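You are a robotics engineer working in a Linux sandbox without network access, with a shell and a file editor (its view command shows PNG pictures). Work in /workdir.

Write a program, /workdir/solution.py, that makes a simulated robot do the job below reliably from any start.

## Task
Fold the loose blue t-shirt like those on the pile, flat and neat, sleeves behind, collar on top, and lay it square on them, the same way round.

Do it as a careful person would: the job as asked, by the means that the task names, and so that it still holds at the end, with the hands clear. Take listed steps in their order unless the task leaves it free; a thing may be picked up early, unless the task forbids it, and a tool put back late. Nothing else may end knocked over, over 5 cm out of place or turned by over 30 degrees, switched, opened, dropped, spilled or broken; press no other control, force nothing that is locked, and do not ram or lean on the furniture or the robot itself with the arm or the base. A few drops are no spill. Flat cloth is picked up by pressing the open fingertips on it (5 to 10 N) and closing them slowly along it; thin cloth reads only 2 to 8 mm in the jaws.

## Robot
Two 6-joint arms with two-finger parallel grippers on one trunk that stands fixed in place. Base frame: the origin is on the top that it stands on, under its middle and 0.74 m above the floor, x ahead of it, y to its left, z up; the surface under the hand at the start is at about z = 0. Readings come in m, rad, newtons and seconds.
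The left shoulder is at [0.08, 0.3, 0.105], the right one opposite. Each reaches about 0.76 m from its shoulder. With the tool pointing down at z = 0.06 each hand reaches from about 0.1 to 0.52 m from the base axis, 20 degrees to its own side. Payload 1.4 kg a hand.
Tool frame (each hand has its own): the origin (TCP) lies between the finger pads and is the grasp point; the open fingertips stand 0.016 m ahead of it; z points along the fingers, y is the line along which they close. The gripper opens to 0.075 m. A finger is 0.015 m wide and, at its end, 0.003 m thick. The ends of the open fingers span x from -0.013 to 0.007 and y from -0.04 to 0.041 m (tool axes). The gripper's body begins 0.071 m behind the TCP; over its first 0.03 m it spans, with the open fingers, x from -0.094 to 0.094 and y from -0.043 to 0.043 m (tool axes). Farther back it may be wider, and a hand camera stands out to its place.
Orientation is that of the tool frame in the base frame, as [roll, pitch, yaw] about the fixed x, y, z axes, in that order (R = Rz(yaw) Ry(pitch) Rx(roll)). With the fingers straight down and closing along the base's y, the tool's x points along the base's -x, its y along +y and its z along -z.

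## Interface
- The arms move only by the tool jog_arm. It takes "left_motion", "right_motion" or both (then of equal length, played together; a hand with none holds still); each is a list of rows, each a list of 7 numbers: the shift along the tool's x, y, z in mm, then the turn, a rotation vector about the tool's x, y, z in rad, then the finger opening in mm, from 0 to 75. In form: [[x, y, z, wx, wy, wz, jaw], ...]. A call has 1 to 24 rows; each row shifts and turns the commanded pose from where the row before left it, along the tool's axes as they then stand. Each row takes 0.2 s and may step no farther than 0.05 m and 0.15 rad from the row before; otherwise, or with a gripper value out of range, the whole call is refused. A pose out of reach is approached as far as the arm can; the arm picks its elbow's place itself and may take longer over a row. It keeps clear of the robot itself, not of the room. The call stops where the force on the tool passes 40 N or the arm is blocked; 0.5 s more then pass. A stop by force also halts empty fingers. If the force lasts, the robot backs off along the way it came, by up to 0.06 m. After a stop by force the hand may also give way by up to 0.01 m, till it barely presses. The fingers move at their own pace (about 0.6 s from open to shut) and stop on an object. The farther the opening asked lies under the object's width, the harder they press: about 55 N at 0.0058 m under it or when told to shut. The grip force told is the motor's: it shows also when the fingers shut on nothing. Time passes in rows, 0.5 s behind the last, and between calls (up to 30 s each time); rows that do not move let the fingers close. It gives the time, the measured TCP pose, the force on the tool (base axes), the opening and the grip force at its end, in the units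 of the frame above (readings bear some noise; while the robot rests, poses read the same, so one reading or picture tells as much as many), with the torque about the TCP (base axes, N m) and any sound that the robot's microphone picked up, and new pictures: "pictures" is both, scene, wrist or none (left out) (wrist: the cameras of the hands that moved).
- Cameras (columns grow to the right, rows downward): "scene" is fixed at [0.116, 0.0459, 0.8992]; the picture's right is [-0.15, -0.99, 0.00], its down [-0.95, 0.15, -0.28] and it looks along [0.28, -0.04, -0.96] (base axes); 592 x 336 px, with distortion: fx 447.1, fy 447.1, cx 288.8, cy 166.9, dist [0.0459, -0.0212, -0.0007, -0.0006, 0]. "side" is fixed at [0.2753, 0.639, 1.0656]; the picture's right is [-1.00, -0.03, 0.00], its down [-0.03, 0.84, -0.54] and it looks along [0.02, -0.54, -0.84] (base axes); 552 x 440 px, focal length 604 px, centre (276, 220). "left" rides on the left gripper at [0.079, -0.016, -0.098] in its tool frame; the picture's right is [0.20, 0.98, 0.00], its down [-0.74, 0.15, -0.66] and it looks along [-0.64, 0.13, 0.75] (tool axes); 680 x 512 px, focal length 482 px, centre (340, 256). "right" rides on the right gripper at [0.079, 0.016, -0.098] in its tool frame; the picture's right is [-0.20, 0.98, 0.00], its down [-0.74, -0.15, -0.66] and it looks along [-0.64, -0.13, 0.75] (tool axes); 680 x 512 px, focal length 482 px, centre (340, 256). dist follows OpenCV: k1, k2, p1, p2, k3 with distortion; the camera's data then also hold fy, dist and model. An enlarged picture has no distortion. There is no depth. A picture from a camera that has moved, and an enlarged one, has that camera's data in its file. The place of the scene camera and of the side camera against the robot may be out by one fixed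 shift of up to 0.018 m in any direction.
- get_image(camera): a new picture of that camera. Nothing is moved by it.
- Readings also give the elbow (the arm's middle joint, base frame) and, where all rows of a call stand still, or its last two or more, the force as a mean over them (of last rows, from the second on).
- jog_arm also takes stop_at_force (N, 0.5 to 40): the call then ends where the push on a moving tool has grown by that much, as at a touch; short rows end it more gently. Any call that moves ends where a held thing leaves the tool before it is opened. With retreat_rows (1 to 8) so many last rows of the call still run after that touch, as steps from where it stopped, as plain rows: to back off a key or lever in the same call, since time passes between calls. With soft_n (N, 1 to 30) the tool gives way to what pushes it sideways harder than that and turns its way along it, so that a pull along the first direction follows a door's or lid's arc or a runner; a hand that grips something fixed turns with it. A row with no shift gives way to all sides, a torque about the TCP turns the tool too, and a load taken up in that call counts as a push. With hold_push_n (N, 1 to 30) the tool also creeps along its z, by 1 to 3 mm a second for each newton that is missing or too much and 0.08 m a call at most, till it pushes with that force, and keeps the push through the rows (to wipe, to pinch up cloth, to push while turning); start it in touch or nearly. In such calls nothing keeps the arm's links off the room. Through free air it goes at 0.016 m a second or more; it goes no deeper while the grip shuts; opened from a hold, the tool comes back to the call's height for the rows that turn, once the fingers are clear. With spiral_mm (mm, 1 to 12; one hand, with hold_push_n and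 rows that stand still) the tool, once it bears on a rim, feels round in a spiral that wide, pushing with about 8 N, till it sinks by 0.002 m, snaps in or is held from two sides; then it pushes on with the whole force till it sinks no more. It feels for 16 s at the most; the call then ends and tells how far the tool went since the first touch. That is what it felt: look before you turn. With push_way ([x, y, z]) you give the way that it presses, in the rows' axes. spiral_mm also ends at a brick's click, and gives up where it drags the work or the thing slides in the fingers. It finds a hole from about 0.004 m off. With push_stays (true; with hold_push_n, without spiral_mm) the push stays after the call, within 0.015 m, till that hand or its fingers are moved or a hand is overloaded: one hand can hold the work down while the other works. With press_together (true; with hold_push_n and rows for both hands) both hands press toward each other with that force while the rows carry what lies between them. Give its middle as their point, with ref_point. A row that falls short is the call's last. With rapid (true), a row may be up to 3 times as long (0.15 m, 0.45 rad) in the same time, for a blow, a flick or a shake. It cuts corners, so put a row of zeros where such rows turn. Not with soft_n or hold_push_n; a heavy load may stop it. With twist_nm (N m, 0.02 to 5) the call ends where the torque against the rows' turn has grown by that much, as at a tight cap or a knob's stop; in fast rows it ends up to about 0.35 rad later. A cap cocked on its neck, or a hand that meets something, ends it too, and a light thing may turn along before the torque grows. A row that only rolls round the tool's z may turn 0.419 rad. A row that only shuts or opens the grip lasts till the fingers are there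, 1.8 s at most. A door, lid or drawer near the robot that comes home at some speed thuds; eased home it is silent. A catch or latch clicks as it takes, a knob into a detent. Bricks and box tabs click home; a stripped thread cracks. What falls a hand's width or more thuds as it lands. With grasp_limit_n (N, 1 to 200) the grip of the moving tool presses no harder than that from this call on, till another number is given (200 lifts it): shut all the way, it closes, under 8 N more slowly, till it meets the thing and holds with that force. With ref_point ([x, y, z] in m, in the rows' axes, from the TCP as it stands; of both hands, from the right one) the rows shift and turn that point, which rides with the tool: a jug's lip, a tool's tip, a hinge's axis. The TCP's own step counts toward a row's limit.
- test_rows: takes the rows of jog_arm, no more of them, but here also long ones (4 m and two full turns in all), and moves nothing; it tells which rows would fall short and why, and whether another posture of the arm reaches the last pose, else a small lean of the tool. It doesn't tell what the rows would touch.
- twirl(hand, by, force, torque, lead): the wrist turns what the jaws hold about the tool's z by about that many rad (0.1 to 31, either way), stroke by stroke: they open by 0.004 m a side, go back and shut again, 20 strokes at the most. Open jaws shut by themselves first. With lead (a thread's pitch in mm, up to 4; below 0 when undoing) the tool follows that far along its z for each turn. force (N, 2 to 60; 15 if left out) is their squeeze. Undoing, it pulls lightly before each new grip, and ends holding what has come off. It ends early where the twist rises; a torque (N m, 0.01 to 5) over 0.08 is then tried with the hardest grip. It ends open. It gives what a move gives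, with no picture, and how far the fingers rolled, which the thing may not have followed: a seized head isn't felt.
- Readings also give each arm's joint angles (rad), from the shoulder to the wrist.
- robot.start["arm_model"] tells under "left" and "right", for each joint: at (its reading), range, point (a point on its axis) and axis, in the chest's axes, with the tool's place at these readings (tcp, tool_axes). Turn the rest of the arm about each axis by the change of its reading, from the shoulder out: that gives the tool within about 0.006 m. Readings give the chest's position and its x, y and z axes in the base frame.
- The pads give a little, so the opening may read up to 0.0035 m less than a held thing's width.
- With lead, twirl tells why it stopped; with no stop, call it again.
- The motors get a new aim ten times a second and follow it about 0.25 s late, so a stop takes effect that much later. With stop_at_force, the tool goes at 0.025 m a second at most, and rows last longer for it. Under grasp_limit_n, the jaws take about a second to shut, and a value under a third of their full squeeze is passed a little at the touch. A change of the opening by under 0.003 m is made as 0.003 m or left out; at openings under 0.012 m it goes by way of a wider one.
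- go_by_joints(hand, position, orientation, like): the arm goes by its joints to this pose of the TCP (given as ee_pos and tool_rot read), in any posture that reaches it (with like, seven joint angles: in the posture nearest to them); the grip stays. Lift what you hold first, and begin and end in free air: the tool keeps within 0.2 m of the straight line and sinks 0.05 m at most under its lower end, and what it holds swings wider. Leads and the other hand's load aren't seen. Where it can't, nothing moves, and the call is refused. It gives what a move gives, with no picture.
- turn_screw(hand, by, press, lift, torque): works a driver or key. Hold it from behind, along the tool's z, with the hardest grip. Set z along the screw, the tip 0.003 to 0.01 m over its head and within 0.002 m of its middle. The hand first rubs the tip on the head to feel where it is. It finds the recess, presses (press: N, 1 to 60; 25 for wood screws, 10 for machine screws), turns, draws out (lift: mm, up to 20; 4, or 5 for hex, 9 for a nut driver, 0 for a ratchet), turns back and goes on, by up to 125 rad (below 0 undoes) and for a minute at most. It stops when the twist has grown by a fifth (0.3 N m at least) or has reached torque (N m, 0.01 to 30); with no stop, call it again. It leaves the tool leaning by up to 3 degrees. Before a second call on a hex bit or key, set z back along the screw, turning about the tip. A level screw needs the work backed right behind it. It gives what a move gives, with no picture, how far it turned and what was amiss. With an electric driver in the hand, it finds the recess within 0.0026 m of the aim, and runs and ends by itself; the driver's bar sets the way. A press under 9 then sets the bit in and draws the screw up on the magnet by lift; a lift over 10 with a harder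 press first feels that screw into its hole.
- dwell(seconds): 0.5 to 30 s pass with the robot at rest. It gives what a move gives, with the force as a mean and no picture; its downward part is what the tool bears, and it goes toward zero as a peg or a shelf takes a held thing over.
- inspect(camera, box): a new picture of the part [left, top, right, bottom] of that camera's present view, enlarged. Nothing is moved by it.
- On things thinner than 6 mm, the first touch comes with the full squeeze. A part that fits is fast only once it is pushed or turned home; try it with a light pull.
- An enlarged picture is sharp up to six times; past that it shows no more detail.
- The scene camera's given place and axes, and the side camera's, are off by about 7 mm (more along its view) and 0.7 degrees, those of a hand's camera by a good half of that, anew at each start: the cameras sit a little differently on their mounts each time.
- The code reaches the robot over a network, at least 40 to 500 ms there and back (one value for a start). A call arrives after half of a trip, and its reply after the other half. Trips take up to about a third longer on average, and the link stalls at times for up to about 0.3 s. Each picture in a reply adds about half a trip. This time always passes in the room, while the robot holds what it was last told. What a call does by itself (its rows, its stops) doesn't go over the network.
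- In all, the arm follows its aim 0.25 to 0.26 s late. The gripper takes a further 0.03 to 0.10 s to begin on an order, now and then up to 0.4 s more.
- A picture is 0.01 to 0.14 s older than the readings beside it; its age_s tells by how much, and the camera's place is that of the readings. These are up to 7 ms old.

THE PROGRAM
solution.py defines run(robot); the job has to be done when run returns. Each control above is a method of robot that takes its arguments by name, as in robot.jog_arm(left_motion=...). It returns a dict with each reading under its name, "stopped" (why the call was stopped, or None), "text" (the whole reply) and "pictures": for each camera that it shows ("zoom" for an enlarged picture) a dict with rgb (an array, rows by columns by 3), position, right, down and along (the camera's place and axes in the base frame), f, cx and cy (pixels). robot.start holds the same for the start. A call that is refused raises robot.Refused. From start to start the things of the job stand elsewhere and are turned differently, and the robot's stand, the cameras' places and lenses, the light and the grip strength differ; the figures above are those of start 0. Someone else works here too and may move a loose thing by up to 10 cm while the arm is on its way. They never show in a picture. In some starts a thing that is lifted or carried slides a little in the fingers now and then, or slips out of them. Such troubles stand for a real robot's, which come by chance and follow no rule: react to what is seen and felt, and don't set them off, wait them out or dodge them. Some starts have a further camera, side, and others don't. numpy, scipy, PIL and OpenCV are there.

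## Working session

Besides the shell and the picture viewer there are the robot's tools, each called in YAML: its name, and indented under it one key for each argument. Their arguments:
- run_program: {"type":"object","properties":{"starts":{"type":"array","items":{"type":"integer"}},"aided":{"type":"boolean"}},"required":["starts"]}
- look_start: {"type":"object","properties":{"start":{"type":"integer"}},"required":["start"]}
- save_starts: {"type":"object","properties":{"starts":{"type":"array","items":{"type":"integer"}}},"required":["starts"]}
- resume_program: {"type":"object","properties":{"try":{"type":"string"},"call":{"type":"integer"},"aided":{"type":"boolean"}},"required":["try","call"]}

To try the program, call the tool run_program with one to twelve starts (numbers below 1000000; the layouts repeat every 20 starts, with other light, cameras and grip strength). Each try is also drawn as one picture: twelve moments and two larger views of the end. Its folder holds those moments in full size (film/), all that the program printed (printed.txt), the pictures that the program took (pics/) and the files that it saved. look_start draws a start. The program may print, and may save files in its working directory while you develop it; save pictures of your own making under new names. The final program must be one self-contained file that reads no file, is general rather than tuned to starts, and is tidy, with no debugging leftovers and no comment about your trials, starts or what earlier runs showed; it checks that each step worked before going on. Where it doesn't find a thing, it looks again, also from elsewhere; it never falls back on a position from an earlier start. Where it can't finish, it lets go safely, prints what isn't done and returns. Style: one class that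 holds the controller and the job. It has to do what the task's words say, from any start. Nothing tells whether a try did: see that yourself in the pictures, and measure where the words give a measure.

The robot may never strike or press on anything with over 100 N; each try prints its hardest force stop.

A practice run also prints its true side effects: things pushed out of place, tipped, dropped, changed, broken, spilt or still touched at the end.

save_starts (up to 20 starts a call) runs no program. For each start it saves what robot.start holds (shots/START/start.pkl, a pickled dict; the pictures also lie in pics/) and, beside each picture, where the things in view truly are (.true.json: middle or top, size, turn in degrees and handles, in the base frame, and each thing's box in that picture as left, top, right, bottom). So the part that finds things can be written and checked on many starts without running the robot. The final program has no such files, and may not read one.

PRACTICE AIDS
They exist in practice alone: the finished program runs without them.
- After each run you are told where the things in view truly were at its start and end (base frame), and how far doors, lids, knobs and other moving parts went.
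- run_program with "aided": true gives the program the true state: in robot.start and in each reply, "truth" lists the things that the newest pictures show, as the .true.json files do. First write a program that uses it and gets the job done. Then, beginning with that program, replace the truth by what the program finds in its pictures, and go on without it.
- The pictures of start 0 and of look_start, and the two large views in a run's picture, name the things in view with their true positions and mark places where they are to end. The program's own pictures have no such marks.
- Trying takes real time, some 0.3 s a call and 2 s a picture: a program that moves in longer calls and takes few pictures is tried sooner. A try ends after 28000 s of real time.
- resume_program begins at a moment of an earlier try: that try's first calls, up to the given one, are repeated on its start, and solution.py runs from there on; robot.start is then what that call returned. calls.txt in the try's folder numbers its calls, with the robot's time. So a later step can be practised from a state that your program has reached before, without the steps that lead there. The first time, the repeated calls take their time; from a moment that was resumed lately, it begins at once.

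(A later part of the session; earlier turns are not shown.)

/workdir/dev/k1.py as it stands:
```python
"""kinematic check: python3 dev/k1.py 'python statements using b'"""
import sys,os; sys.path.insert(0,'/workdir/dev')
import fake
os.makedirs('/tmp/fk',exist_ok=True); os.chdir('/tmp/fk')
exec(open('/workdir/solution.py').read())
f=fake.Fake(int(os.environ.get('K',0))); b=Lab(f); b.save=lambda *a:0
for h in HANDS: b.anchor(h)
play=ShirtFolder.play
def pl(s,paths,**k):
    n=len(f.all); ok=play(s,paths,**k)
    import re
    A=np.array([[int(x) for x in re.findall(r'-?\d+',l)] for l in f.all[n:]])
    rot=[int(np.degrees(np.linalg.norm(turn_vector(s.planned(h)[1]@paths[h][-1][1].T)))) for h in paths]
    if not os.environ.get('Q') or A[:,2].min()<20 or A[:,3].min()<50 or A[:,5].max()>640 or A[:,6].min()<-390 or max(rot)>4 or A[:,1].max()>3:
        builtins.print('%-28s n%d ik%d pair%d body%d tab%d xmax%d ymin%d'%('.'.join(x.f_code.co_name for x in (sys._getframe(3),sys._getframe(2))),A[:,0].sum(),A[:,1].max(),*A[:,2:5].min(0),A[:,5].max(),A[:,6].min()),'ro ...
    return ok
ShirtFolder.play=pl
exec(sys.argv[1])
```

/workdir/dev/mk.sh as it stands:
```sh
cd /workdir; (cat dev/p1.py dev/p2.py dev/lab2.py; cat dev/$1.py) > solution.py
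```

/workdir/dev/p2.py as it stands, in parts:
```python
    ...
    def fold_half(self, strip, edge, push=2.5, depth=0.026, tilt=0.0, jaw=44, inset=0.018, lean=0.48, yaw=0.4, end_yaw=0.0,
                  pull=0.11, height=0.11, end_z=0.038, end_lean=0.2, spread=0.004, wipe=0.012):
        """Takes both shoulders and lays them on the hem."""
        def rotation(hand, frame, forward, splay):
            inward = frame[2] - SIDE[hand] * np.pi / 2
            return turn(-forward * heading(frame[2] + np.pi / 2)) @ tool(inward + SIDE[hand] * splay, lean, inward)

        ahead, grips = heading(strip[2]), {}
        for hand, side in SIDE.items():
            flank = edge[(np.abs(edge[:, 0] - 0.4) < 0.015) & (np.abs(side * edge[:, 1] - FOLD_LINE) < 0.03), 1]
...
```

```bash
cd /workdir && cat dev/fake.py && sh dev/mk.sh e18 && for el in 0.2 0.1 0.0; do echo "end_lean $el"; Q=1 python3 dev/k1.py "
S=np.array([0.08,0.02,0.0]); b.park(*HANDS)
cut=np.clip(SHIRT,[-1,-FOLD_LINE],[1,FOLD_LINE])
ends=zip(cut,np.roll(cut,-1,0)); edge=np.concatenate([np.linspace(a,c,100) for a,c in ends])
b.fit_outline=lambda v,f,c:(f,None)
b.fold_half(S,edge,end_lean=$el)
" ; done
```

```text
"""kinematic stand-in for the robot: checks rows and logs clearances"""
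import sys,pickle,json,glob,os,numpy as np
sys.path.insert(0,'/workdir/dev')
from scipy.spatial.transform import Rotation as Rot
import caps,plan
class Fake:
    class Refused(Exception): pass
    def __init__(s,n):
        s.start=pickle.load(open('/workdir/shots/%d/start.pkl'%n,'rb'))
        t=json.load(open('/workdir/shots/%d/pics/000_scene.true.json'%n)); s.start['truth']=t['things'] if isinstance(t,dict) else t
        s.K=caps.kins(s.start['arm_model']); s.t=0; s.all=[]; s.q={}; s.pose={}; s.jaw={}
        for h in s.K:
            s.q[h]=s.K[h].at.copy(); s.pose[h]=s.K[h].fk(s.q[h]); s.jaw[h]=75
    def reply(s):
        r=dict(stopped=None,text='',time=s.t,pictures={})
        for h in s.K:
            p,R=s.pose[h]; p=p.copy(); p[2]=max(p[2],0.022); r[h+'_ee_pos']=p; r[h+'_tool_rot']=Rot.from_matrix(R).as_euler('xyz'); r[h+'_joint angles']=np.insert(s.q[h],2,0)
            r[h+'_contact_force']=[0,0,8 if s.pose[h][0][2]<0.02 else 0]; r[h+'_gripper_width']=max(0.002,s.jaw[h]/1000); r[h+'_finger_force']=0
        return r
    def go_by_joints(s,hand,position,orientation):
        s.pose[hand]=(np.array(position),Rot.from_euler('xyz',orientation).as_matrix()); s.q[hand],_=s.K[hand].ik(*s.pose[hand],s.q[hand],margin=0); return s.reply()
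    def jog_arm(s,left_motion=None,right_motion=None,**k):
        M={h:m for h,m in (('left',left_motion),('right',right_motion)) if m}; n=len(next(iter(M.values()))); assert n<=24
        E=0;pair=9;body=9;tab=9;ymin=9;xmax=0
        for i in range(n):
            for h,m in M.items():
                r=np.array(m[i]); assert np.linalg.norm(r[:3])<=50 and np.linalg.norm(r[3:6])<=0.15 and 0<=r[6]<=75,r
                p,R=s.pose[h]; s.pose[h]=(p+R@r[:3]/1000,R@Rot.from_rotvec(r[3:6]).as_matrix()); s.jaw[h]=r[6]
                s.q[h],e=s.K[h].ik(*s.pose[h],s.q[h],margin=0); E=max(E,e)
                tab=min(tab,(plan.BOX@s.pose[h][1].T+s.pose[h][0])[:,2].min())
            F={h:caps.frames(s.K[h],s.q[h]) for h in s.K}
            pair=min(pair,caps.pair(F['left'],F['right'],caps.C0).min())
            for h in M:
                body=min(body,caps.body(F[h],caps.C0,caps.POLE0)); a,b=caps.segs(F[h],caps.C0); r=caps.C0[:,7]
                xmax=max(xmax,(np.maximum(a[:,0],b[:,0])+r).max()); ymin=min(ymin,(np.minimum(a[:,1],b[:,1])-r).min())
        s.t+=0.2*n+0.8; r=s.reply(); r['pictures']={h:s.start['pictures'][h] for h in M} if k.get('pictures') else {}; r['text']='n%d ik%.0f pair%.0f body%.0f tab%.0f xmax%.0f ymin%.0f'%(n,E*1000,pair*1000,body*1000,tab*1000,xmax*1000,ymin*1000); s.all.append(r['text']); return r
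    def get_image(s,camera):
        return dict(pictures={camera:s.start['pictures'][camera]})
    def inspect(s,camera,box):
        return dict(pictures={'zoom':s.start['pictures'][camera]})
    def dwell(s,seconds): s.t+=seconds; return s.reply()
if __name__=='__main__':
    os.makedirs('/tmp/fk',exist_ok=True); os.chdir('/tmp/fk')
    g={}; exec(open('/workdir/solution.py').read(),g)
    if 'Lab' in g:
        L=g['Lab']; sl=L.slide
        def slide(s,A,B,*a,**k): sl(s,A,B,*a,**k); s.true_frame=lambda:B
        L.slide=slide; L.calib=lambda s:0; L.widths=lambda s,*a:np.array([[0,0.1],[0,-0.1],[0,0]])
    f=Fake(int(sys.argv[1])); g['run'](f); open('all.txt','w').write('\n'.join(f.all))
end_lean 0.2
<module>.fold_half           n20 ik0 pair53 body80 tab50 xmax620 ymin-398 rot [0, 0]
fold_half.let_go             n7 ik0 pair55 body63 tab57 xmax263 ymin-408 rot [0, 0]
park.go                      n15 ik0 pair67 body78 tab131 xmax444 ymin-396 rot [0]
end_lean 0.1
fold_half.let_go             n7 ik0 pair55 body68 tab62 xmax286 ymin-395 rot [0, 0]
end_lean 0.0
```

```bash
cd /workdir && sed -i 's/end_lean=0.2, spread/end_lean=0.05, spread/' dev/p2.py && sh dev/mk.sh e18 && Q=1 python3 dev/k1.py "
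P=np.load('/workdir/dev/piles.npy'); builtins.print(P.shape); b.park(*HANDS)
for k,pile in enumerate(P):
    pile=pile[:3].copy()
    if abs(pile[2])>2: pile[2]=np.radians(pile[2])
    g=np.array([-0.105,0.088])
    builtins.print(k,pile)
    stage,pivot,sw=b.plan_drag(pile,g)
    builtins.print('  stage',stage,sw)
    b.look_down(pile)
    C=np.array([0.32,0.05,stage[2]+0.2])
    b.shove(b.route(C,stage)); b.look_down(stage)
    b.drag(stage,FOLDED,pile,g)
    b.look_down(pile)
" 2>&1 | head -150
```

```text
(20, 3)
0 [0.236 0.496 0.489]
  stage [0.51  0.344 0.159] 0.32999999999999996
<module>.shove               n26 ik0 pair236 body171 tab75 xmax651 ymin-32 rot [0]
shove.rise                   n4 ik0 pair510 body141 tab83 xmax650 ymin255 rot [2]
drag.let_go                  n9 ik0 pair508 body70 tab124 xmax179 ymin253 rot [17]
1 [0.235 0.492 0.105]
  stage [0.514 0.281 0.045] 0.06
<module>.shove               n23 ik0 pair234 body165 tab76 xmax652 ymin-35 rot [0]
shove.rise                   n4 ik0 pair505 body136 tab84 xmax652 ymin214 rot [2]
drag.let_go                  n9 ik0 pair510 body104 tab125 xmax244 ymin255 rot [19]
2 [0.255 0.529 0.489]
  stage [0.516 0.366 0.099] 0.39
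<module>.shove               n27 ik0 pair237 body176 tab72 xmax652 ymin-31 rot [0]
shove.rise                   n4 ik0 pair510 body144 tab80 xmax651 ymin255 rot [2]
drag.let_go                  n9 ik0 pair510 body86 tab124 xmax198 ymin255 rot [17]
3 [0.277 0.518 0.087]
  stage [ 0.523  0.291 -0.063] 0.15
<module>.shove               n24 ik0 pair234 body169 tab72 xmax658 ymin-33 rot [0]
shove.rise                   n4 ik0 pair509 body137 tab80 xmax656 ymin226 rot [2]
look_down.go                 n21 ik0 pair510 body119 tab150 xmax642 ymin231 rot [0]
drag.let_go                  n9 ik0 pair510 body103 tab129 xmax277 ymin255 rot [17]
4 [ 0.317  0.372 -0.436]
  stage [ 0.467  0.05  -0.436] 0.0
drag.let_go                  n9 ik0 pair510 body99 tab126 xmax429 ymin255 rot [18]
5 [0.241 0.469 0.279]
  stage [0.517 0.288 0.099] 0.18
<module>.shove               n23 ik0 pair235 body166 tab75 xmax654 ymin-34 rot [0]
shove.rise                   n4 ik0 pair509 body136 tab83 xmax653 ymin222 rot [2]
drag.let_go                  n9 ik0 pair510 body73 tab124 xmax213 ymin255 rot [18]
6 [ 0.297  0.416 -0.244]
  stage [ 0.506  0.129 -0.244] 0.0
drag.let_go                  n9 ik0 pair510 body97 tab126 xmax369 ymin255 rot [18]
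7 [0.24  0.534 0.506]
  stage [0.513 0.38  0.146] 0.36
<module>.shove               n28 ik0 pair237 body177 tab72 xmax649 ymin-31 rot [0]
shove.rise                   n4 ik0 pair510 body145 tab81 xmax647 ymin255 rot [2]
drag.let_go                  n9 ik0 pair510 body86 tab124 xmax181 ymin255 rot [17]
8 [ 0.241  0.47  -0.105]
  stage [ 0.488  0.215 -0.105] 0.0
drag.let_go                  n9 ik0 pair510 body107 tab126 xmax278 ymin255 rot [19]
9 [0.313 0.448 0.052]
  stage [ 0.507  0.196 -0.248] 0.3
drag.let_go                  n9 ik0 pair510 body89 tab125 xmax334 ymin255 rot [18]
10 [ 0.27   0.468 -0.559]
  stage [ 0.38   0.13  -0.559] 0.0
drag.let_go                  n9 ik0 pair510 body140 tab132 xmax388 ymin255 rot [16]
11 [0.28  0.39  0.262]
  stage [ 0.528  0.19  -0.008] 0.27
<module>.shove               n19 ik0 pair233 body171 tab66 xmax648 ymin-33 rot [0]
shove.rise                   n4 ik0 pair428 body130 tab74 xmax648 ymin125 rot [1]
<module>.drag                n26 ik0 pair457 body41 tab83 xmax570 ymin188 rot [0]
drag.let_go                  n9 ik0 pair453 body40 tab123 xmax264 ymin196 rot [19]
12 [0.327 0.524 0.524]
  stage [ 0.505  0.3   -0.286] 0.8099999999999999
<module>.shove               n23 ik0 pair236 body163 tab78 xmax649 ymin-35 rot [0]
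shove.rise                   n4 ik0 pair510 body137 tab86 xmax647 ymin232 rot [3]
drag.let_go                  n9 ik0 pair510 body99 tab124 xmax279 ymin255 rot [16]
13 [0.224 0.483 0.017]
  stage [0.5   0.26  0.017] 0.0
<module>.shove               n21 ik0 pair234 body161 tab78 xmax642 ymin-37 rot [0]
shove.rise                   n4 ik0 pair481 body134 tab85 xmax643 ymin190 rot [2]
drag.let_go                  n9 ik0 pair510 body103 tab126 xmax235 ymin255 rot [18]
14 [0.259 0.358 0.244]
  stage [0.519 0.164 0.034] 0.21
<module>.drag                n27 ik0 pair426 body16 tab82 xmax555 ymin156 rot [0]
drag.let_go                  n9 ik0 pair414 body16 tab123 xmax245 ymin154 rot [24]
look_down.go                 n10 ik0 pair422 body36 tab174 xmax281 ymin164 rot [0]
15 [0.243 0.469 0.332]
  stage [0.519 0.298 0.122] 0.21
<module>.shove               n24 ik0 pair235 body168 tab73 xmax656 ymin-33 rot [0]
shove.rise                   n4 ik0 pair510 body137 tab81 xmax654 ymin233 rot [2]
drag.let_go                  n9 ik0 pair503 body69 tab124 xmax207 ymin248 rot [18]
16 [ 0.276  0.437 -0.506]
  stage [ 0.403  0.106 -0.506] 0.0
drag.let_go                  n9 ik0 pair510 body124 tab128 xmax387 ymin255 rot [17]
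17 [ 0.28   0.474 -0.035]
  stage [ 0.517  0.223 -0.125] 0.09
<module>.shove               n20 ik0 pair233 body167 tab71 xmax647 ymin-35 rot [0]
shove.rise                   n4 ik0 pair454 body132 tab79 xmax647 ymin156 rot [2]
drag.let_go                  n9 ik0 pair510 body95 tab125 xmax305 ymin255 rot [18]
18 [0.237 0.521 0.227]
  stage [0.512 0.33  0.077] 0.15
<module>.shove               n25 ik0 pair236 body169 tab75 xmax653 ymin-33 rot [0]
shove.rise                   n4 ik0 pair510 body140 tab83 xmax651 ymin255 rot [2]
drag.let_go                  n9 ik0 pair510 body93 tab125 xmax211 ymin255 rot [18]
19 [ 0.256  0.432 -0.017]
  stage [ 0.524  0.199 -0.017] 0.0
<module>.shove               n19 ik0 pair233 body170 tab68 xmax648 ymin-33 rot [0]
shove.rise                   n4 ik0 pair435 body130 tab76 xmax648 ymin134 rot [1]
drag.let_go                  n9 ik0 pair510 body82 tab118 xmax278 ymin255 rot [18]
```

run_program:
  starts: [0,1,2,3,5,7,8,9,10,12,13,17]
  aided: true

```text
start 0: the program ran to its end; ended at 236 s after 99 calls; force stops 0; side effects: none; picture: runs/023_start0/film.png
truly, at the start (base frame, m): blue t-shirt middle [0.364, 0.051, 0.002], its own corners (two of the hem, then the upper outer ends) [[0.141, -0.126, 0.002], [0.125, 0.207, 0.002], [0.467, 0.309, 0.003], [0.491, -0.195, 0.003]], the middle of its top edge [0.567, 0.061, 0.002], 100% lying open; folded blue t-shirt middle [0.236, 0.496, 0.031], turned -62.0 degrees; folded blue t-shirt middle [0.239, 0.484, 0.01], turned -64.0 degrees
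truly, at the end (base frame, m): blue t-shirt middle [0.239, 0.481, 0.052], its own corners (two of the hem, then the upper outer ends) [[0.33, 0.561, 0.047], [0.338, 0.422, 0.013], [0.258, 0.528, 0.052], [0.238, 0.469, 0.046]], the middle of its top edge [0.346, 0.503, 0.049], 28% lying open; folded blue t-shirt middle [0.239, 0.484, 0.01], turned -64.0 degrees; folded blue t-shirt middle [0.236, 0.496, 0.031], turned -62.0 degrees

start 1: the program ran to its end; ended at 253 s after 126 calls; force stops 0; side effects: none; picture: runs/023_start1/film.png
truly, at the start (base frame, m): blue t-shirt middle [0.369, -0.043, 0.002], its own corners (two of the hem, then the upper outer ends) [[0.165, -0.242, 0.002], [0.115, 0.087, 0.002], [0.445, 0.224, 0.003], [0.52, -0.275, 0.003]], the middle of its top edge [0.57, -0.013, 0.002], 100% lying open; folded blue t-shirt middle [0.235, 0.492, 0.031], turned -84.0 degrees; folded blue t-shirt middle [0.237, 0.488, 0.01], turned -87.0 degrees
truly, at the end (base frame, m): blue t-shirt middle [0.229, 0.488, 0.054], its own corners (two of the hem, then the upper outer ends) [[0.333, 0.549, 0.048], [0.32, 0.394, 0.035], [0.254, 0.523, 0.054], [0.22, 0.548, 0.053]], the middle of its top edge [0.334, 0.474, 0.049], 28% lying open; folded blue t-shirt middle [0.235, 0.493, 0.031], turned -84.0 degrees; folded blue t-shirt middle [0.237, 0.488, 0.01], turned -87.0 degrees

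start 2: the program ran to its end; ended at 131 s after 76 calls; force stops 1, the hardest at 40 N; side effects: none; picture: runs/023_start2/film.png
truly, at the start (base frame, m): blue t-shirt middle [0.317, 0.018, 0.002], its own corners (two of the hem, then the upper outer ends) [[0.046, -0.072, 0.002], [0.145, 0.246, 0.002], [0.502, 0.225, 0.003], [0.351, -0.257, 0.003]], the middle of its top edge [0.51, -0.042, 0.002], 100% lying open; folded blue t-shirt middle [0.255, 0.529, 0.031], turned -62.0 degrees; folded blue t-shirt middle [0.257, 0.517, 0.01], turned -65.0 degrees
truly, at the end (base frame, m): blue t-shirt middle [0.311, 0.0, 0.007], its own corners (two of the hem, then the upper outer ends) [[0.079, -0.094, 0.006], [0.088, 0.09, 0.007], [0.433, -0.015, 0.025], [0.426, 0.024, 0.02]], the middle of its top edge [0.51, 0.004, 0.002], 57% lying open; folded blue t-shirt middle [0.255, 0.529, 0.031], turned -62.0 degrees; folded blue t-shirt middle [0.257, 0.517, 0.01], turned -65.0 degrees

start 3: the program ran to its end; ended at 235 s after 111 calls; force stops 0; side effects: none; picture: runs/023_start3/film.png
truly, at the start (base frame, m): blue t-shirt middle [0.305, 0.012, 0.002], its own corners (two of the hem, then the upper outer ends) [[0.124, -0.209, 0.002], [0.038, 0.112, 0.002], [0.35, 0.285, 0.003], [0.481, -0.202, 0.003]], the middle of its top edge [0.501, 0.064, 0.002], 100% lying open; folded blue t-shirt middle [0.277, 0.518, 0.031], turned -85.0 degrees; folded blue t-shirt middle [0.279, 0.513, 0.01], turned -87.0 degrees
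truly, at the end (base frame, m): blue t-shirt middle [0.278, 0.502, 0.051], its own corners (two of the hem, then the upper outer ends) [[0.392, 0.544, 0.046], [0.363, 0.405, 0.01], [0.305, 0.533, 0.057], [0.277, 0.52, 0.046]], the middle of its top edge [0.384, 0.503, 0.049], 29% lying open; folded blue t-shirt middle [0.279, 0.513, 0.01], turned -87.0 degrees; folded blue t-shirt middle [0.277, 0.518, 0.031], turned -85.0 degrees

start 5: the program ran to its end; ended at 126 s after 65 calls; force stops 0; side effects: none; picture: runs/023_start5/film.png
truly, at the start (base frame, m): blue t-shirt middle [0.44, 0.081, 0.002], its own corners (two of the hem, then the upper outer ends) [[0.233, -0.115, 0.002], [0.188, 0.215, 0.002], [0.52, 0.346, 0.003], [0.588, -0.154, 0.003]], the middle of its top edge [0.641, 0.108, 0.002], 100% lying open; folded blue t-shirt middle [0.241, 0.469, 0.031], turned -74.0 degrees; folded blue t-shirt middle [0.243, 0.466, 0.01], turned -77.0 degrees
truly, at the end (base frame, m): blue t-shirt middle [0.298, 0.008, 0.013], its own corners (two of the hem, then the upper outer ends) [[0.194, -0.079, 0.007], [0.197, 0.083, 0.006], [0.266, -0.015, 0.009], [0.284, 0.03, 0.005]], the middle of its top edge [0.193, 0.014, 0.008], 30% lying open; folded blue t-shirt middle [0.241, 0.469, 0.031], turned -74.0 degrees; folded blue t-shirt middle [0.243, 0.466, 0.01], turned -77.0 degrees

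start 7: the program ran to its end; ended at 199 s after 100 calls; force stops 0; side effects: none; picture: runs/023_start7/film.png
truly, at the start (base frame, m): blue t-shirt middle [0.378, 0.01, 0.002], its own corners (two of the hem, then the upper outer ends) [[0.202, -0.215, 0.002], [0.109, 0.105, 0.002], [0.418, 0.284, 0.003], [0.558, -0.201, 0.003]], the middle of its top edge [0.573, 0.066, 0.002], 100% lying open; folded blue t-shirt middle [0.24, 0.534, 0.031], turned -61.0 degrees; folded blue t-shirt middle [0.242, 0.523, 0.01], turned -64.0 degrees
truly, at the end (base frame, m): blue t-shirt middle [0.238, 0.508, 0.049], its own corners (two of the hem, then the upper outer ends) [[0.324, 0.626, 0.048], [0.357, 0.466, 0.013], [0.266, 0.527, 0.052], [0.264, 0.489, 0.047]], the middle of its top edge [0.342, 0.516, 0.048], 31% lying open

start 8: the program ran to its end; ended at 215 s after 103 calls; force stops 0; side effects: none; picture: runs/023_start8/film.png
truly, at the start (base frame, m): blue t-shirt middle [0.414, 0.0, 0.002], its own corners (two of the hem, then the upper outer ends) [[0.208, -0.198, 0.002], [0.161, 0.132, 0.002], [0.492, 0.266, 0.003], [0.563, -0.234, 0.003]], the middle of its top edge [0.615, 0.028, 0.002], 100% lying open; folded blue t-shirt middle [0.241, 0.47, 0.031], turned -96.0 degrees; folded blue t-shirt middle [0.239, 0.457, 0.01], turned -99.0 degrees
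truly, at the end (base frame, m): blue t-shirt middle [0.227, 0.455, 0.051], its own corners (two of the hem, then the upper outer ends) [[0.347, 0.473, 0.048], [0.289, 0.349, 0.013], [0.253, 0.469, 0.05], [0.218, 0.472, 0.046]], the middle of its top edge [0.33, 0.42, 0.05], 28% lying open; folded blue t-shirt middle [0.241, 0.47, 0.031], turned -96.0 degrees; folded blue t-shirt middle [0.239, 0.457, 0.01], turned -99.0 degrees

start 9: the program ran to its end; ended at 207 s after 102 calls; force stops 0; side effects: none; picture: runs/023_start9/film.png
truly, at the start (base frame, m): blue t-shirt middle [0.356, -0.066, 0.002], its own corners (two of the hem, then the upper outer ends) [[0.113, -0.216, 0.002], [0.137, 0.116, 0.002], [0.488, 0.177, 0.003], [0.453, -0.326, 0.003]], the middle of its top edge [0.558, -0.081, 0.002], 100% lying open; folded blue t-shirt middle [0.313, 0.448, 0.031], turned -87.0 degrees; folded blue t-shirt middle [0.313, 0.441, 0.01], turned -90.0 degrees
truly, at the end (base frame, m): blue t-shirt middle [0.309, 0.441, 0.052], its own corners (two of the hem, then the upper outer ends) [[0.425, 0.466, 0.047], [0.4, 0.343, 0.022], [0.339, 0.475, 0.055], [0.303, 0.437, 0.046]], the middle of its top edge [0.411, 0.435, 0.048], 29% lying open; folded blue t-shirt middle [0.313, 0.448, 0.031], turned -87.0 degrees; folded blue t-shirt middle [0.313, 0.441, 0.01], turned -90.0 degrees

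start 10: the program ran to its end; ended at 216 s after 95 calls; force stops 0; side effects: none; picture: runs/023_start10/film.png
truly, at the start (base frame, m): blue t-shirt middle [0.496, 0.056, 0.002], its own corners (two of the hem, then the upper outer ends) [[0.292, -0.144, 0.002], [0.242, 0.186, 0.002], [0.57, 0.321, 0.002], [0.648, -0.176, 0.003]], the middle of its top edge [0.697, 0.087, 0.002], 100% lying open; folded blue t-shirt middle [0.27, 0.468, 0.031], turned -122.0 degrees; folded blue t-shirt middle [0.263, 0.466, 0.01], turned -125.0 degrees
truly, at the end (base frame, m): blue t-shirt middle [0.273, 0.456, 0.051], its own corners (two of the hem, then the upper outer ends) [[0.391, 0.421, 0.039], [0.29, 0.324, 0.019], [0.312, 0.462, 0.059], [0.273, 0.477, 0.046]], the middle of its top edge [0.355, 0.396, 0.048], 30% lying open; folded blue t-shirt middle [0.27, 0.468, 0.031], turned -122.0 degrees; folded blue t-shirt middle [0.263, 0.466, 0.01], turned -125.0 degrees

start 12: the program ran to its end; ended at 254 s after 124 calls; force stops 0; side effects: none; picture: runs/023_start12/film.png
truly, at the start (base frame, m): blue t-shirt middle [0.361, 0.033, 0.002], its own corners (two of the hem, then the upper outer ends) [[0.113, -0.108, 0.002], [0.148, 0.223, 0.002], [0.502, 0.272, 0.003], [0.449, -0.23, 0.003]], the middle of its top edge [0.563, 0.012, 0.002], 100% lying open; folded blue t-shirt middle [0.327, 0.524, 0.031], turned -60.0 degrees; folded blue t-shirt middle [0.329, 0.513, 0.01], turned -62.0 degrees
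truly, at the end (base frame, m): blue t-shirt middle [0.319, 0.513, 0.052], its own corners (two of the hem, then the upper outer ends) [[0.401, 0.612, 0.048], [0.449, 0.476, 0.036], [0.316, 0.546, 0.052], [0.312, 0.516, 0.047]], the middle of its top edge [0.41, 0.562, 0.049], 29% lying open; folded blue t-shirt middle [0.329, 0.513, 0.01], turned -62.0 degrees; folded blue t-shirt middle [0.327, 0.525, 0.031], turned -60.0 degrees

start 13: the program ran to its end; ended at 223 s after 106 calls; force stops 0; side effects: none; picture: runs/023_start13/film.png
truly, at the start (base frame, m): blue t-shirt middle [0.428, 0.038, 0.002], its own corners (two of the hem, then the upper outer ends) [[0.202, -0.136, 0.002], [0.191, 0.197, 0.002], [0.535, 0.294, 0.003], [0.551, -0.21, 0.003]], the middle of its top edge [0.631, 0.045, 0.002], 100% lying open; folded blue t-shirt middle [0.224, 0.483, 0.031], turned -89.0 degrees; folded blue t-shirt middle [0.223, 0.474, 0.01], turned -92.0 degrees
truly, at the end (base frame, m): blue t-shirt middle [0.234, 0.464, 0.05], its own corners (two of the hem, then the upper outer ends) [[0.344, 0.513, 0.042], [0.339, 0.376, 0.018], [0.251, 0.491, 0.051], [0.227, 0.444, 0.046]], the middle of its top edge [0.341, 0.473, 0.048], 30% lying open; folded blue t-shirt middle [0.224, 0.483, 0.031], turned -89.0 degrees; folded blue t-shirt middle [0.223, 0.474, 0.01], turned -92.0 degrees

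start 17: the program ran to its end; ended at 216 s after 102 calls; force stops 0; side effects: none; picture: runs/023_start17/film.png
truly, at the start (base frame, m): blue t-shirt middle [0.463, 0.008, 0.002], its own corners (two of the hem, then the upper outer ends) [[0.216, -0.135, 0.002], [0.249, 0.197, 0.002], [0.602, 0.248, 0.003], [0.553, -0.254, 0.003]], the middle of its top edge [0.665, -0.011, 0.002], 100% lying open; folded blue t-shirt middle [0.28, 0.474, 0.031], turned -92.0 degrees; folded blue t-shirt middle [0.279, 0.463, 0.01], turned -94.0 degrees
truly, at the end (base frame, m): blue t-shirt middle [0.279, 0.463, 0.053], its own corners (two of the hem, then the upper outer ends) [[0.384, 0.5, 0.047], [0.358, 0.361, 0.031], [0.303, 0.48, 0.058], [0.29, 0.477, 0.046]], the middle of its top edge [0.385, 0.453, 0.052], 28% lying open; folded blue t-shirt middle [0.28, 0.474, 0.031], turned -92.0 degrees; folded blue t-shirt middle [0.279, 0.463, 0.01], turned -94.0 degrees
```

```bash
cd /workdir && cat dev/tops.py && ls runs/023_start0 runs/023_start0/film && cat runs/023_start0/log.txt | cut -c1-170 | tail -120
```

```text
"""usage: tops.py out.png cols name[,name] folders...  rectified views with a grid"""
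import sys,glob,re,os; sys.path.insert(0,'/workdir/dev')
from base import *
X0,X1,Y0,Y1=[float(v) for v in os.environ.get('BOX','0.06,0.64,-0.22,0.22').split(',')]; RES=float(os.environ.get('RES',0.0014))
out,cols,names=sys.argv[1],int(sys.argv[2]),sys.argv[3].split(','); ims=[]
for d in sys.argv[4:]:
    for n in names:
        f=sorted(glob.glob(d+'/[0-9][0-9]_%s.png'%n))
        if not f: im=np.zeros((len(np.arange(X1,X0,-RES)),len(np.arange(Y1,Y0,-RES)),3),np.uint8)
        else:
            c=loadcam(f[-1]); im=topview(c,X0,X1,Y0,Y1,float(os.environ.get('Z',0.005)),RES)[...,::-1].copy()
            im=(255*(im/255.)**0.7).astype(np.uint8)
            for y in np.arange(-0.3,0.71,0.1):
                for x in np.arange(0,0.71,0.1): cv2.circle(im,(int((Y1-y)/RES),int((X1-x)/RES)),2,(0,0,255),-1)
        cv2.putText(im,re.sub('.*start','',d)+' '+n,(3,14),0,0.5,(0,0,200),2); ims.append(im)
while len(ims)%cols: ims.append(ims[0]*0)
cv2.imwrite(out,np.vstack([np.hstack(ims[i:i+cols]) for i in range(0,len(ims),cols)]))
runs/023_start0:
00_find_shirt_scene.json
00_find_shirt_scene.png
01_flat.json
01_flat.png
02_find_shirt_scene.json
02_find_shirt_scene.png
03_calibrate_scene.json
03_calibrate_scene.png
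04_calibrate_left.json
04_calibrate_left.png
05_calibrate_left.json
05_calibrate_left.png
06_calibrate_left.json
06_calibrate_left.png
07_calibrate_right.json
07_calibrate_right.png
08_calibrate_right.json
08_calibrate_right.png
09_calibrate_right.json
09_calibrate_right.png
10_find_shirt_scene.json
10_find_shirt_scene.png
11_find_shirt_scene.json
11_find_shirt_scene.png
12_sides.json
12_sides.png
13_pinch_right.json
13_pinch_right.png
14_pinch_left.json
14_pinch_left.png
15_pinch_right.json
15_pinch_right.png
16_pinch_left.json
16_pinch_left.png
17_fold_half_right.json
17_fold_half_right.png
18_fold_half_left.json
18_fold_half_left.png
19_fold_half_scene.json
19_fold_half_scene.png
20_fold_half_right.json
20_fold_half_right.png
21_fold_half_left.json
21_fold_half_left.png
22_look_down_left.json
22_look_down_left.png
23_look_down_left.json
23_look_down_left.png
24_look_down_left.json
24_look_down_left.png
25_look_down_left.json
25_look_down_left.png
26_look_down_left.json
26_look_down_left.png
27_look_down_left.json
27_look_down_left.png
28_half.json
28_half.png
29_look_down_left.json
29_look_down_left.png
30_look_down_left.json
30_look_down_left.png
31_look_down_left.json
31_look_down_left.png
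32_look_down_left.json
32_look_down_left.png
33_staged.json
33_staged.png
34_pinch_left.json
34_pinch_left.png
35_pinch_left.json
35_pinch_left.png
36_drag_left.json
36_drag_left.png
37_look_down_left.json
37_look_down_left.png
38_look_down_left.json
38_look_down_left.png
39_laid.json
39_laid.png
calls.txt
film
film.png
log.txt
pics
printed.txt
solution.py

runs/023_start0/film:
00_0s.png
01_17s.png
02_27s.png
03_49s.png
04_71s.png
05_89s.png
06_96s.png
07_113s.png
08_143s.png
09_174s.png
10_210s.png
11_236s.png
    r p[ 291 -300  129] err[-9  0 -1] rot[0 2 0] F[5 2 3] w75.0
cal [ 0.085  0.019 -0.018] [1.    1.    0.993 0.965 1.    1.    0.973]
pinch.hover.go rt71 t56.5 
    l p[402 256  63] err[-2 -4  4] rot[0 0 0] F[-6  0 -1] w44.1
fold_side.pinch.press rt74 t58.5 
    l p[399 256  22] err[-4 -4  3] rot[0 0 0] F[0 0 8] w44.1
fold_side.pinch rt78 t60.3 
    l p[401 253  21] err[-5 -2  3] rot[0 1 0] F[-10   2   5] w32.4
fold_side.pinch rt95 t63.0 
    l p[420 241  20] err[ 0 -2  4] rot[-1 -1  0] F[-8  2  2] w2.4
fold_side rt129 t67.5 
    l p[421  -8  38] err[0 3 4] rot[-1 -2  0] F[-6  4 -1] w2.4
fold_side.let_go rt148 t70.6 
    l p[418 -36 109] err[-2  0  5] rot[-7 -7  1] F[ 9 -5  3] w29.4
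fold_side.park.go rt152 t75.4 
    l p[218 471 149] err[-2  1 -1] rot[0 0 0] F[3 2 3] w75.0
after left [ 0.085  0.019 -0.021] 0.93474686
pinch.hover.go rt155 t78.3 
    r p[ 391 -238   62] err[-3 -4  3] rot[0 0 1] F[-6 -2 -2] w44.1
fold_side.pinch.press rt158 t80.2 
    r p[ 391 -235   18] err[-3  0 -1] rot[0 1 0] F[ 0 -1  8] w44.1
fold_side.pinch rt166 t82.0 
    r p[ 405 -223   18] err[8 6 1] rot[ 1 -2 -1] F[-6 -2  0] w31.8
fold_side.pinch rt190 t84.9 
    r p[ 408 -219   19] err[10  1  4] rot[ 1 -2 -1] F[-5 -2  2] w2.4
fold_side rt224 t89.3 
    r p[423  35  40] err[ 1 -5  0] rot[ 3 -4 -1] F[-9 -7 -2] w2.1
fold_side.let_go rt239 t92.5 
    r p[421  61 107] err[-1 -3 -3] rot[ 7 -7 -2] F[9 8 4] w30.3
fold_side.park.go rt241 t95.8 
    r p[ 298 -303  133] err[-2 -3  3] rot[0 1 0] F[4 1 3] w75.0
after right [ 0.085  0.014 -0.009] 0.9142714
sides {'name': 'blue t-shirt', 'centre': [0.317, 0.011, 0.007], 'corners': [[0.508, -0.084, 0.005], [0.511, 0.099, 0.005], [0.092, 0.117, 0.012], [0.086, -0.085, 0.012]],
pinch.hover.go rt248 t101.9 
    l p[512 101  67] err[-1 -2  7] rot[ 0 -1  0] F[-10   3  -3] w44.1
    r p[516 -75  64] err[6 7 4] rot[ 1 -2  1] F[-9 -2 -3] w44.1
fold_half.pinch.press rt256 t104.0 
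    l p[504 102  24] err[-9 -1  5] rot[ 0  2 -1] F[ 6 -1 10] w43.8
    r p[501 -82  17] err[-10   0  -3] rot[-1  2  1] F[7 2 8] w43.8
fold_half.pinch rt272 t105.7 
    l p[503  99  24] err[-5 -2  5] rot[-1  1  0] F[8 0 7] w31.8
    r p[499 -78  17] err[-6  1 -2] rot[0 1 0] F[9 1 3] w32.4
fold_half.pinch rt301 t108.9 
    l p[495  95  23] err[-2 -1  7] rot[-1  1  1] F[8 0 7] w3.6
    r p[490 -75  16] err[-5  0  0] rot[ 1  2 -1] F[8 1 6] w3.9
fold_half rt331 t112.3 
    l p[595  93  40] err[-3  0  3] rot[0 0 0] F[1 0 4] w3.6
    r p[588 -77  33] err[-6 -2 -4] rot[0 1 1] F[1 1 2] w3.6
lower [ 0.295  0.008 -0.007] [ 0.295  0.012 -0.009]
fold_half rt389 t118.3 
    l p[220  94  54] err[-2 -3  2] rot[0 0 0] F[ 0 -2  3] w3.6
    r p[224 -82  51] err[-1 -2 -1] rot[0 0 0] F[-2  1  3] w3.6
fold_half.let_go rt453 t126.1 
    l p[208  91 114] err[ 2 -6  1] rot[-1 -1  1] F[ 2  1 -3] w30.6
    r p[211 -78 115] err[4 3 2] rot[ 1 -1 -1] F[ 1 -1 -3] w29.7
fold_half.park.go rt461 t129.8 
    r p[ 301 -301  131] err[ 1 -1  1] rot[0 0 0] F[-5  0 -3] w74.7
see_folded.look_down.go rt464 t135.2 
    l p[320  32 180] err[-1  2  2] rot[ 0 -1  0] F[-6  1 -3] w0.0
see_folded.look_down.go rt467 t137.5 
    l p[288   7 178] err[-6 -1 -1] rot[1 1 0] F[ 5 -1  2] w74.7
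bundle (array([ 0.283,  0.016, -3.142]), array([0.226, 0.22 ]), np.float64(0.8951729684208383))
see_folded.look_down.go rt471 t142.1 
    l p[247 473 177] err[-4 -5  0] rot[-1  1  0] F[1 4 2] w0.0
see_folded.look_down.go rt473 t144.5 
    l p[268 445 178] err[-4 -5  1] rot[-1  1  0] F[1 3 2] w74.4
see_folded.look_down.go rt476 t146.8 
    l p[199 517 179] err[-3 -3  2] rot[-1  0  0] F[ 0 -4 -2] w0.0
see_folded.look_down.go rt478 t148.6 
    l p[223 492 176] err[-5 -5 -1] rot[-1  1 -1] F[-1  4  1] w74.7
pile (array([0.227, 0.494, 0.495]), array([0.217, 0.186]), np.float64(0.7122898911662661))
half {'name': 'blue t-shirt', 'centre': [0.299, 0.008, 0.013], 'corners': [[0.398, -0.083, 0.02], [0.39, 0.105, 0.031], [0.2, 0.119, 0.013], [0.192, -0.086, 0.006]], 'top
stage [0.511 0.349 0.195] 0.3
shove.hover.go rt483 t154.4 
    l p[280  10  83] err[-3 -6  1] rot[-1  0  0] F[-5  5 -1] w74.7
shove.press rt493 t156.3 
    l p[275  18  28] err[-8  2  6] rot[1 0 0] F[-1  1 13] w74.4
shove rt580 t164.7 
    l p[319  47  29] err[-1 -3  7] rot[-1  0  0] F[ 1 -4  9] w74.4
shove.rise rt598 t166.5 
    l p[322  47  94] err[ 2 -3  2] rot[-1 -1 -1] F[ 0  0 -2] w74.7
see_folded.look_down.go rt604 t173.9 
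    l p[341  78 180] err[-2  3  1] rot[ 0  0 -1] F[ 0 -1  0] w0.0
see_folded.look_down.go rt607 t176.2 
    l p[317  53 177] err[-3  4 -2] rot[0 1 0] F[ 6 -2  1] w75.0
shoved [ 0.32   0.05  -6.088] (array([0.302, 0.05 , 0.531]), array([0.225, 0.218]), np.float64(0.8344300272846463))
shove.hover.go rt611 t180.5 
    l p[299  51  78] err[-1  1 -4] rot[0 1 0] F[ 4 -4  1] w75.0
shove.press rt623 t182.4 
    l p[295  57  27] err[-5  7  5] rot[1 1 0] F[ 2 -1 10] w75.0
shove rt705 t189.8 
    l p[510 354  24] err[0 3 2] rot[0 0 0] F[-8 -1  2] w75.0
shove.rise rt721 t191.5 
    l p[517 354 103] err[ 7  4 11] rot[ 0 -3  0] F[-11  -2  -3] w75.0
see_folded.look_down.go rt725 t196.9 
    l p[501 384 168] err[ -6   1 -10] rot[ 0  2 -1] F[9 5 2] w0.0
see_folded.look_down.go rt727 t198.6 
    l p[504 346 169] err[ -7  -3 -10] rot[-1  3  0] F[8 5 2] w75.0
shoved [0.511 0.349 0.195] (array([0.516, 0.336, 0.211]), array([0.223, 0.215]), np.float64(0.8313524938037701))
staged {'name': 'blue t-shirt', 'centre': [0.514, 0.333, 0.012], 'corners': [[0.633, 0.245, 0.013], [0.599, 0.449, 0.004], [0.399, 0.401, 0.022], [0.443, 0.224, 0.03]], '
pinch.hover.go rt732 t203.0 
    l p[392 399  89] err[-2 -2 -2] rot[-1  1  1] F[7 2 2] w66.0
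drag.pinch.press rt741 t205.3 
    l p[388 403  23] err[-5  1  2] rot[0 1 0] F[ 1  0 10] w66.0
drag.pinch rt756 t207.0 
    l p[393 400  23] err[-6  2  3] rot[0 1 0] F[-10  -1   4] w54.3
drag.pinch rt783 t210.0 
    l p[434 388  23] err[6 3 8] rot[ 0 -2  1] F[-7  0  5] w5.4
drag rt852 t217.7 
    l p[137 527  78] err[1 3 1] rot[ 0 -1 -1] F[3 5 2] w5.4
drag.let_go rt876 t221.7 
    l p[119 527 168] err[-1  0  1] rot[14 -2  1] F[ 1 -1 -3] w39.9
see_folded.look_down.go rt879 t225.0 
    l p[199 511 177] err[-4 -7  0] rot[-1  1 -1] F[1 0 3] w0.0
see_folded.look_down.go rt881 t226.8 
    l p[228 487 176] err[-1 -7 -1] rot[-2  1 -1] F[0 5 1] w75.0
end (array([0.238, 0.489, 0.272]), array([0.239, 0.218]), np.float64(0.7525036863648746))
go rt886 t235.0 
    l p[300  98 143] err[ 0 -2  3] rot[-1  0  0] F[-4  4 -2] w44.1
laid {'name': 'blue t-shirt', 'centre': [0.239, 0.481, 0.052], 'corners': [[0.349, 0.402, 0.015], [0.327, 0.591, 0.042], [0.133, 0.54, 0.067], [0.16, 0.379, 0.068]], 'top
```

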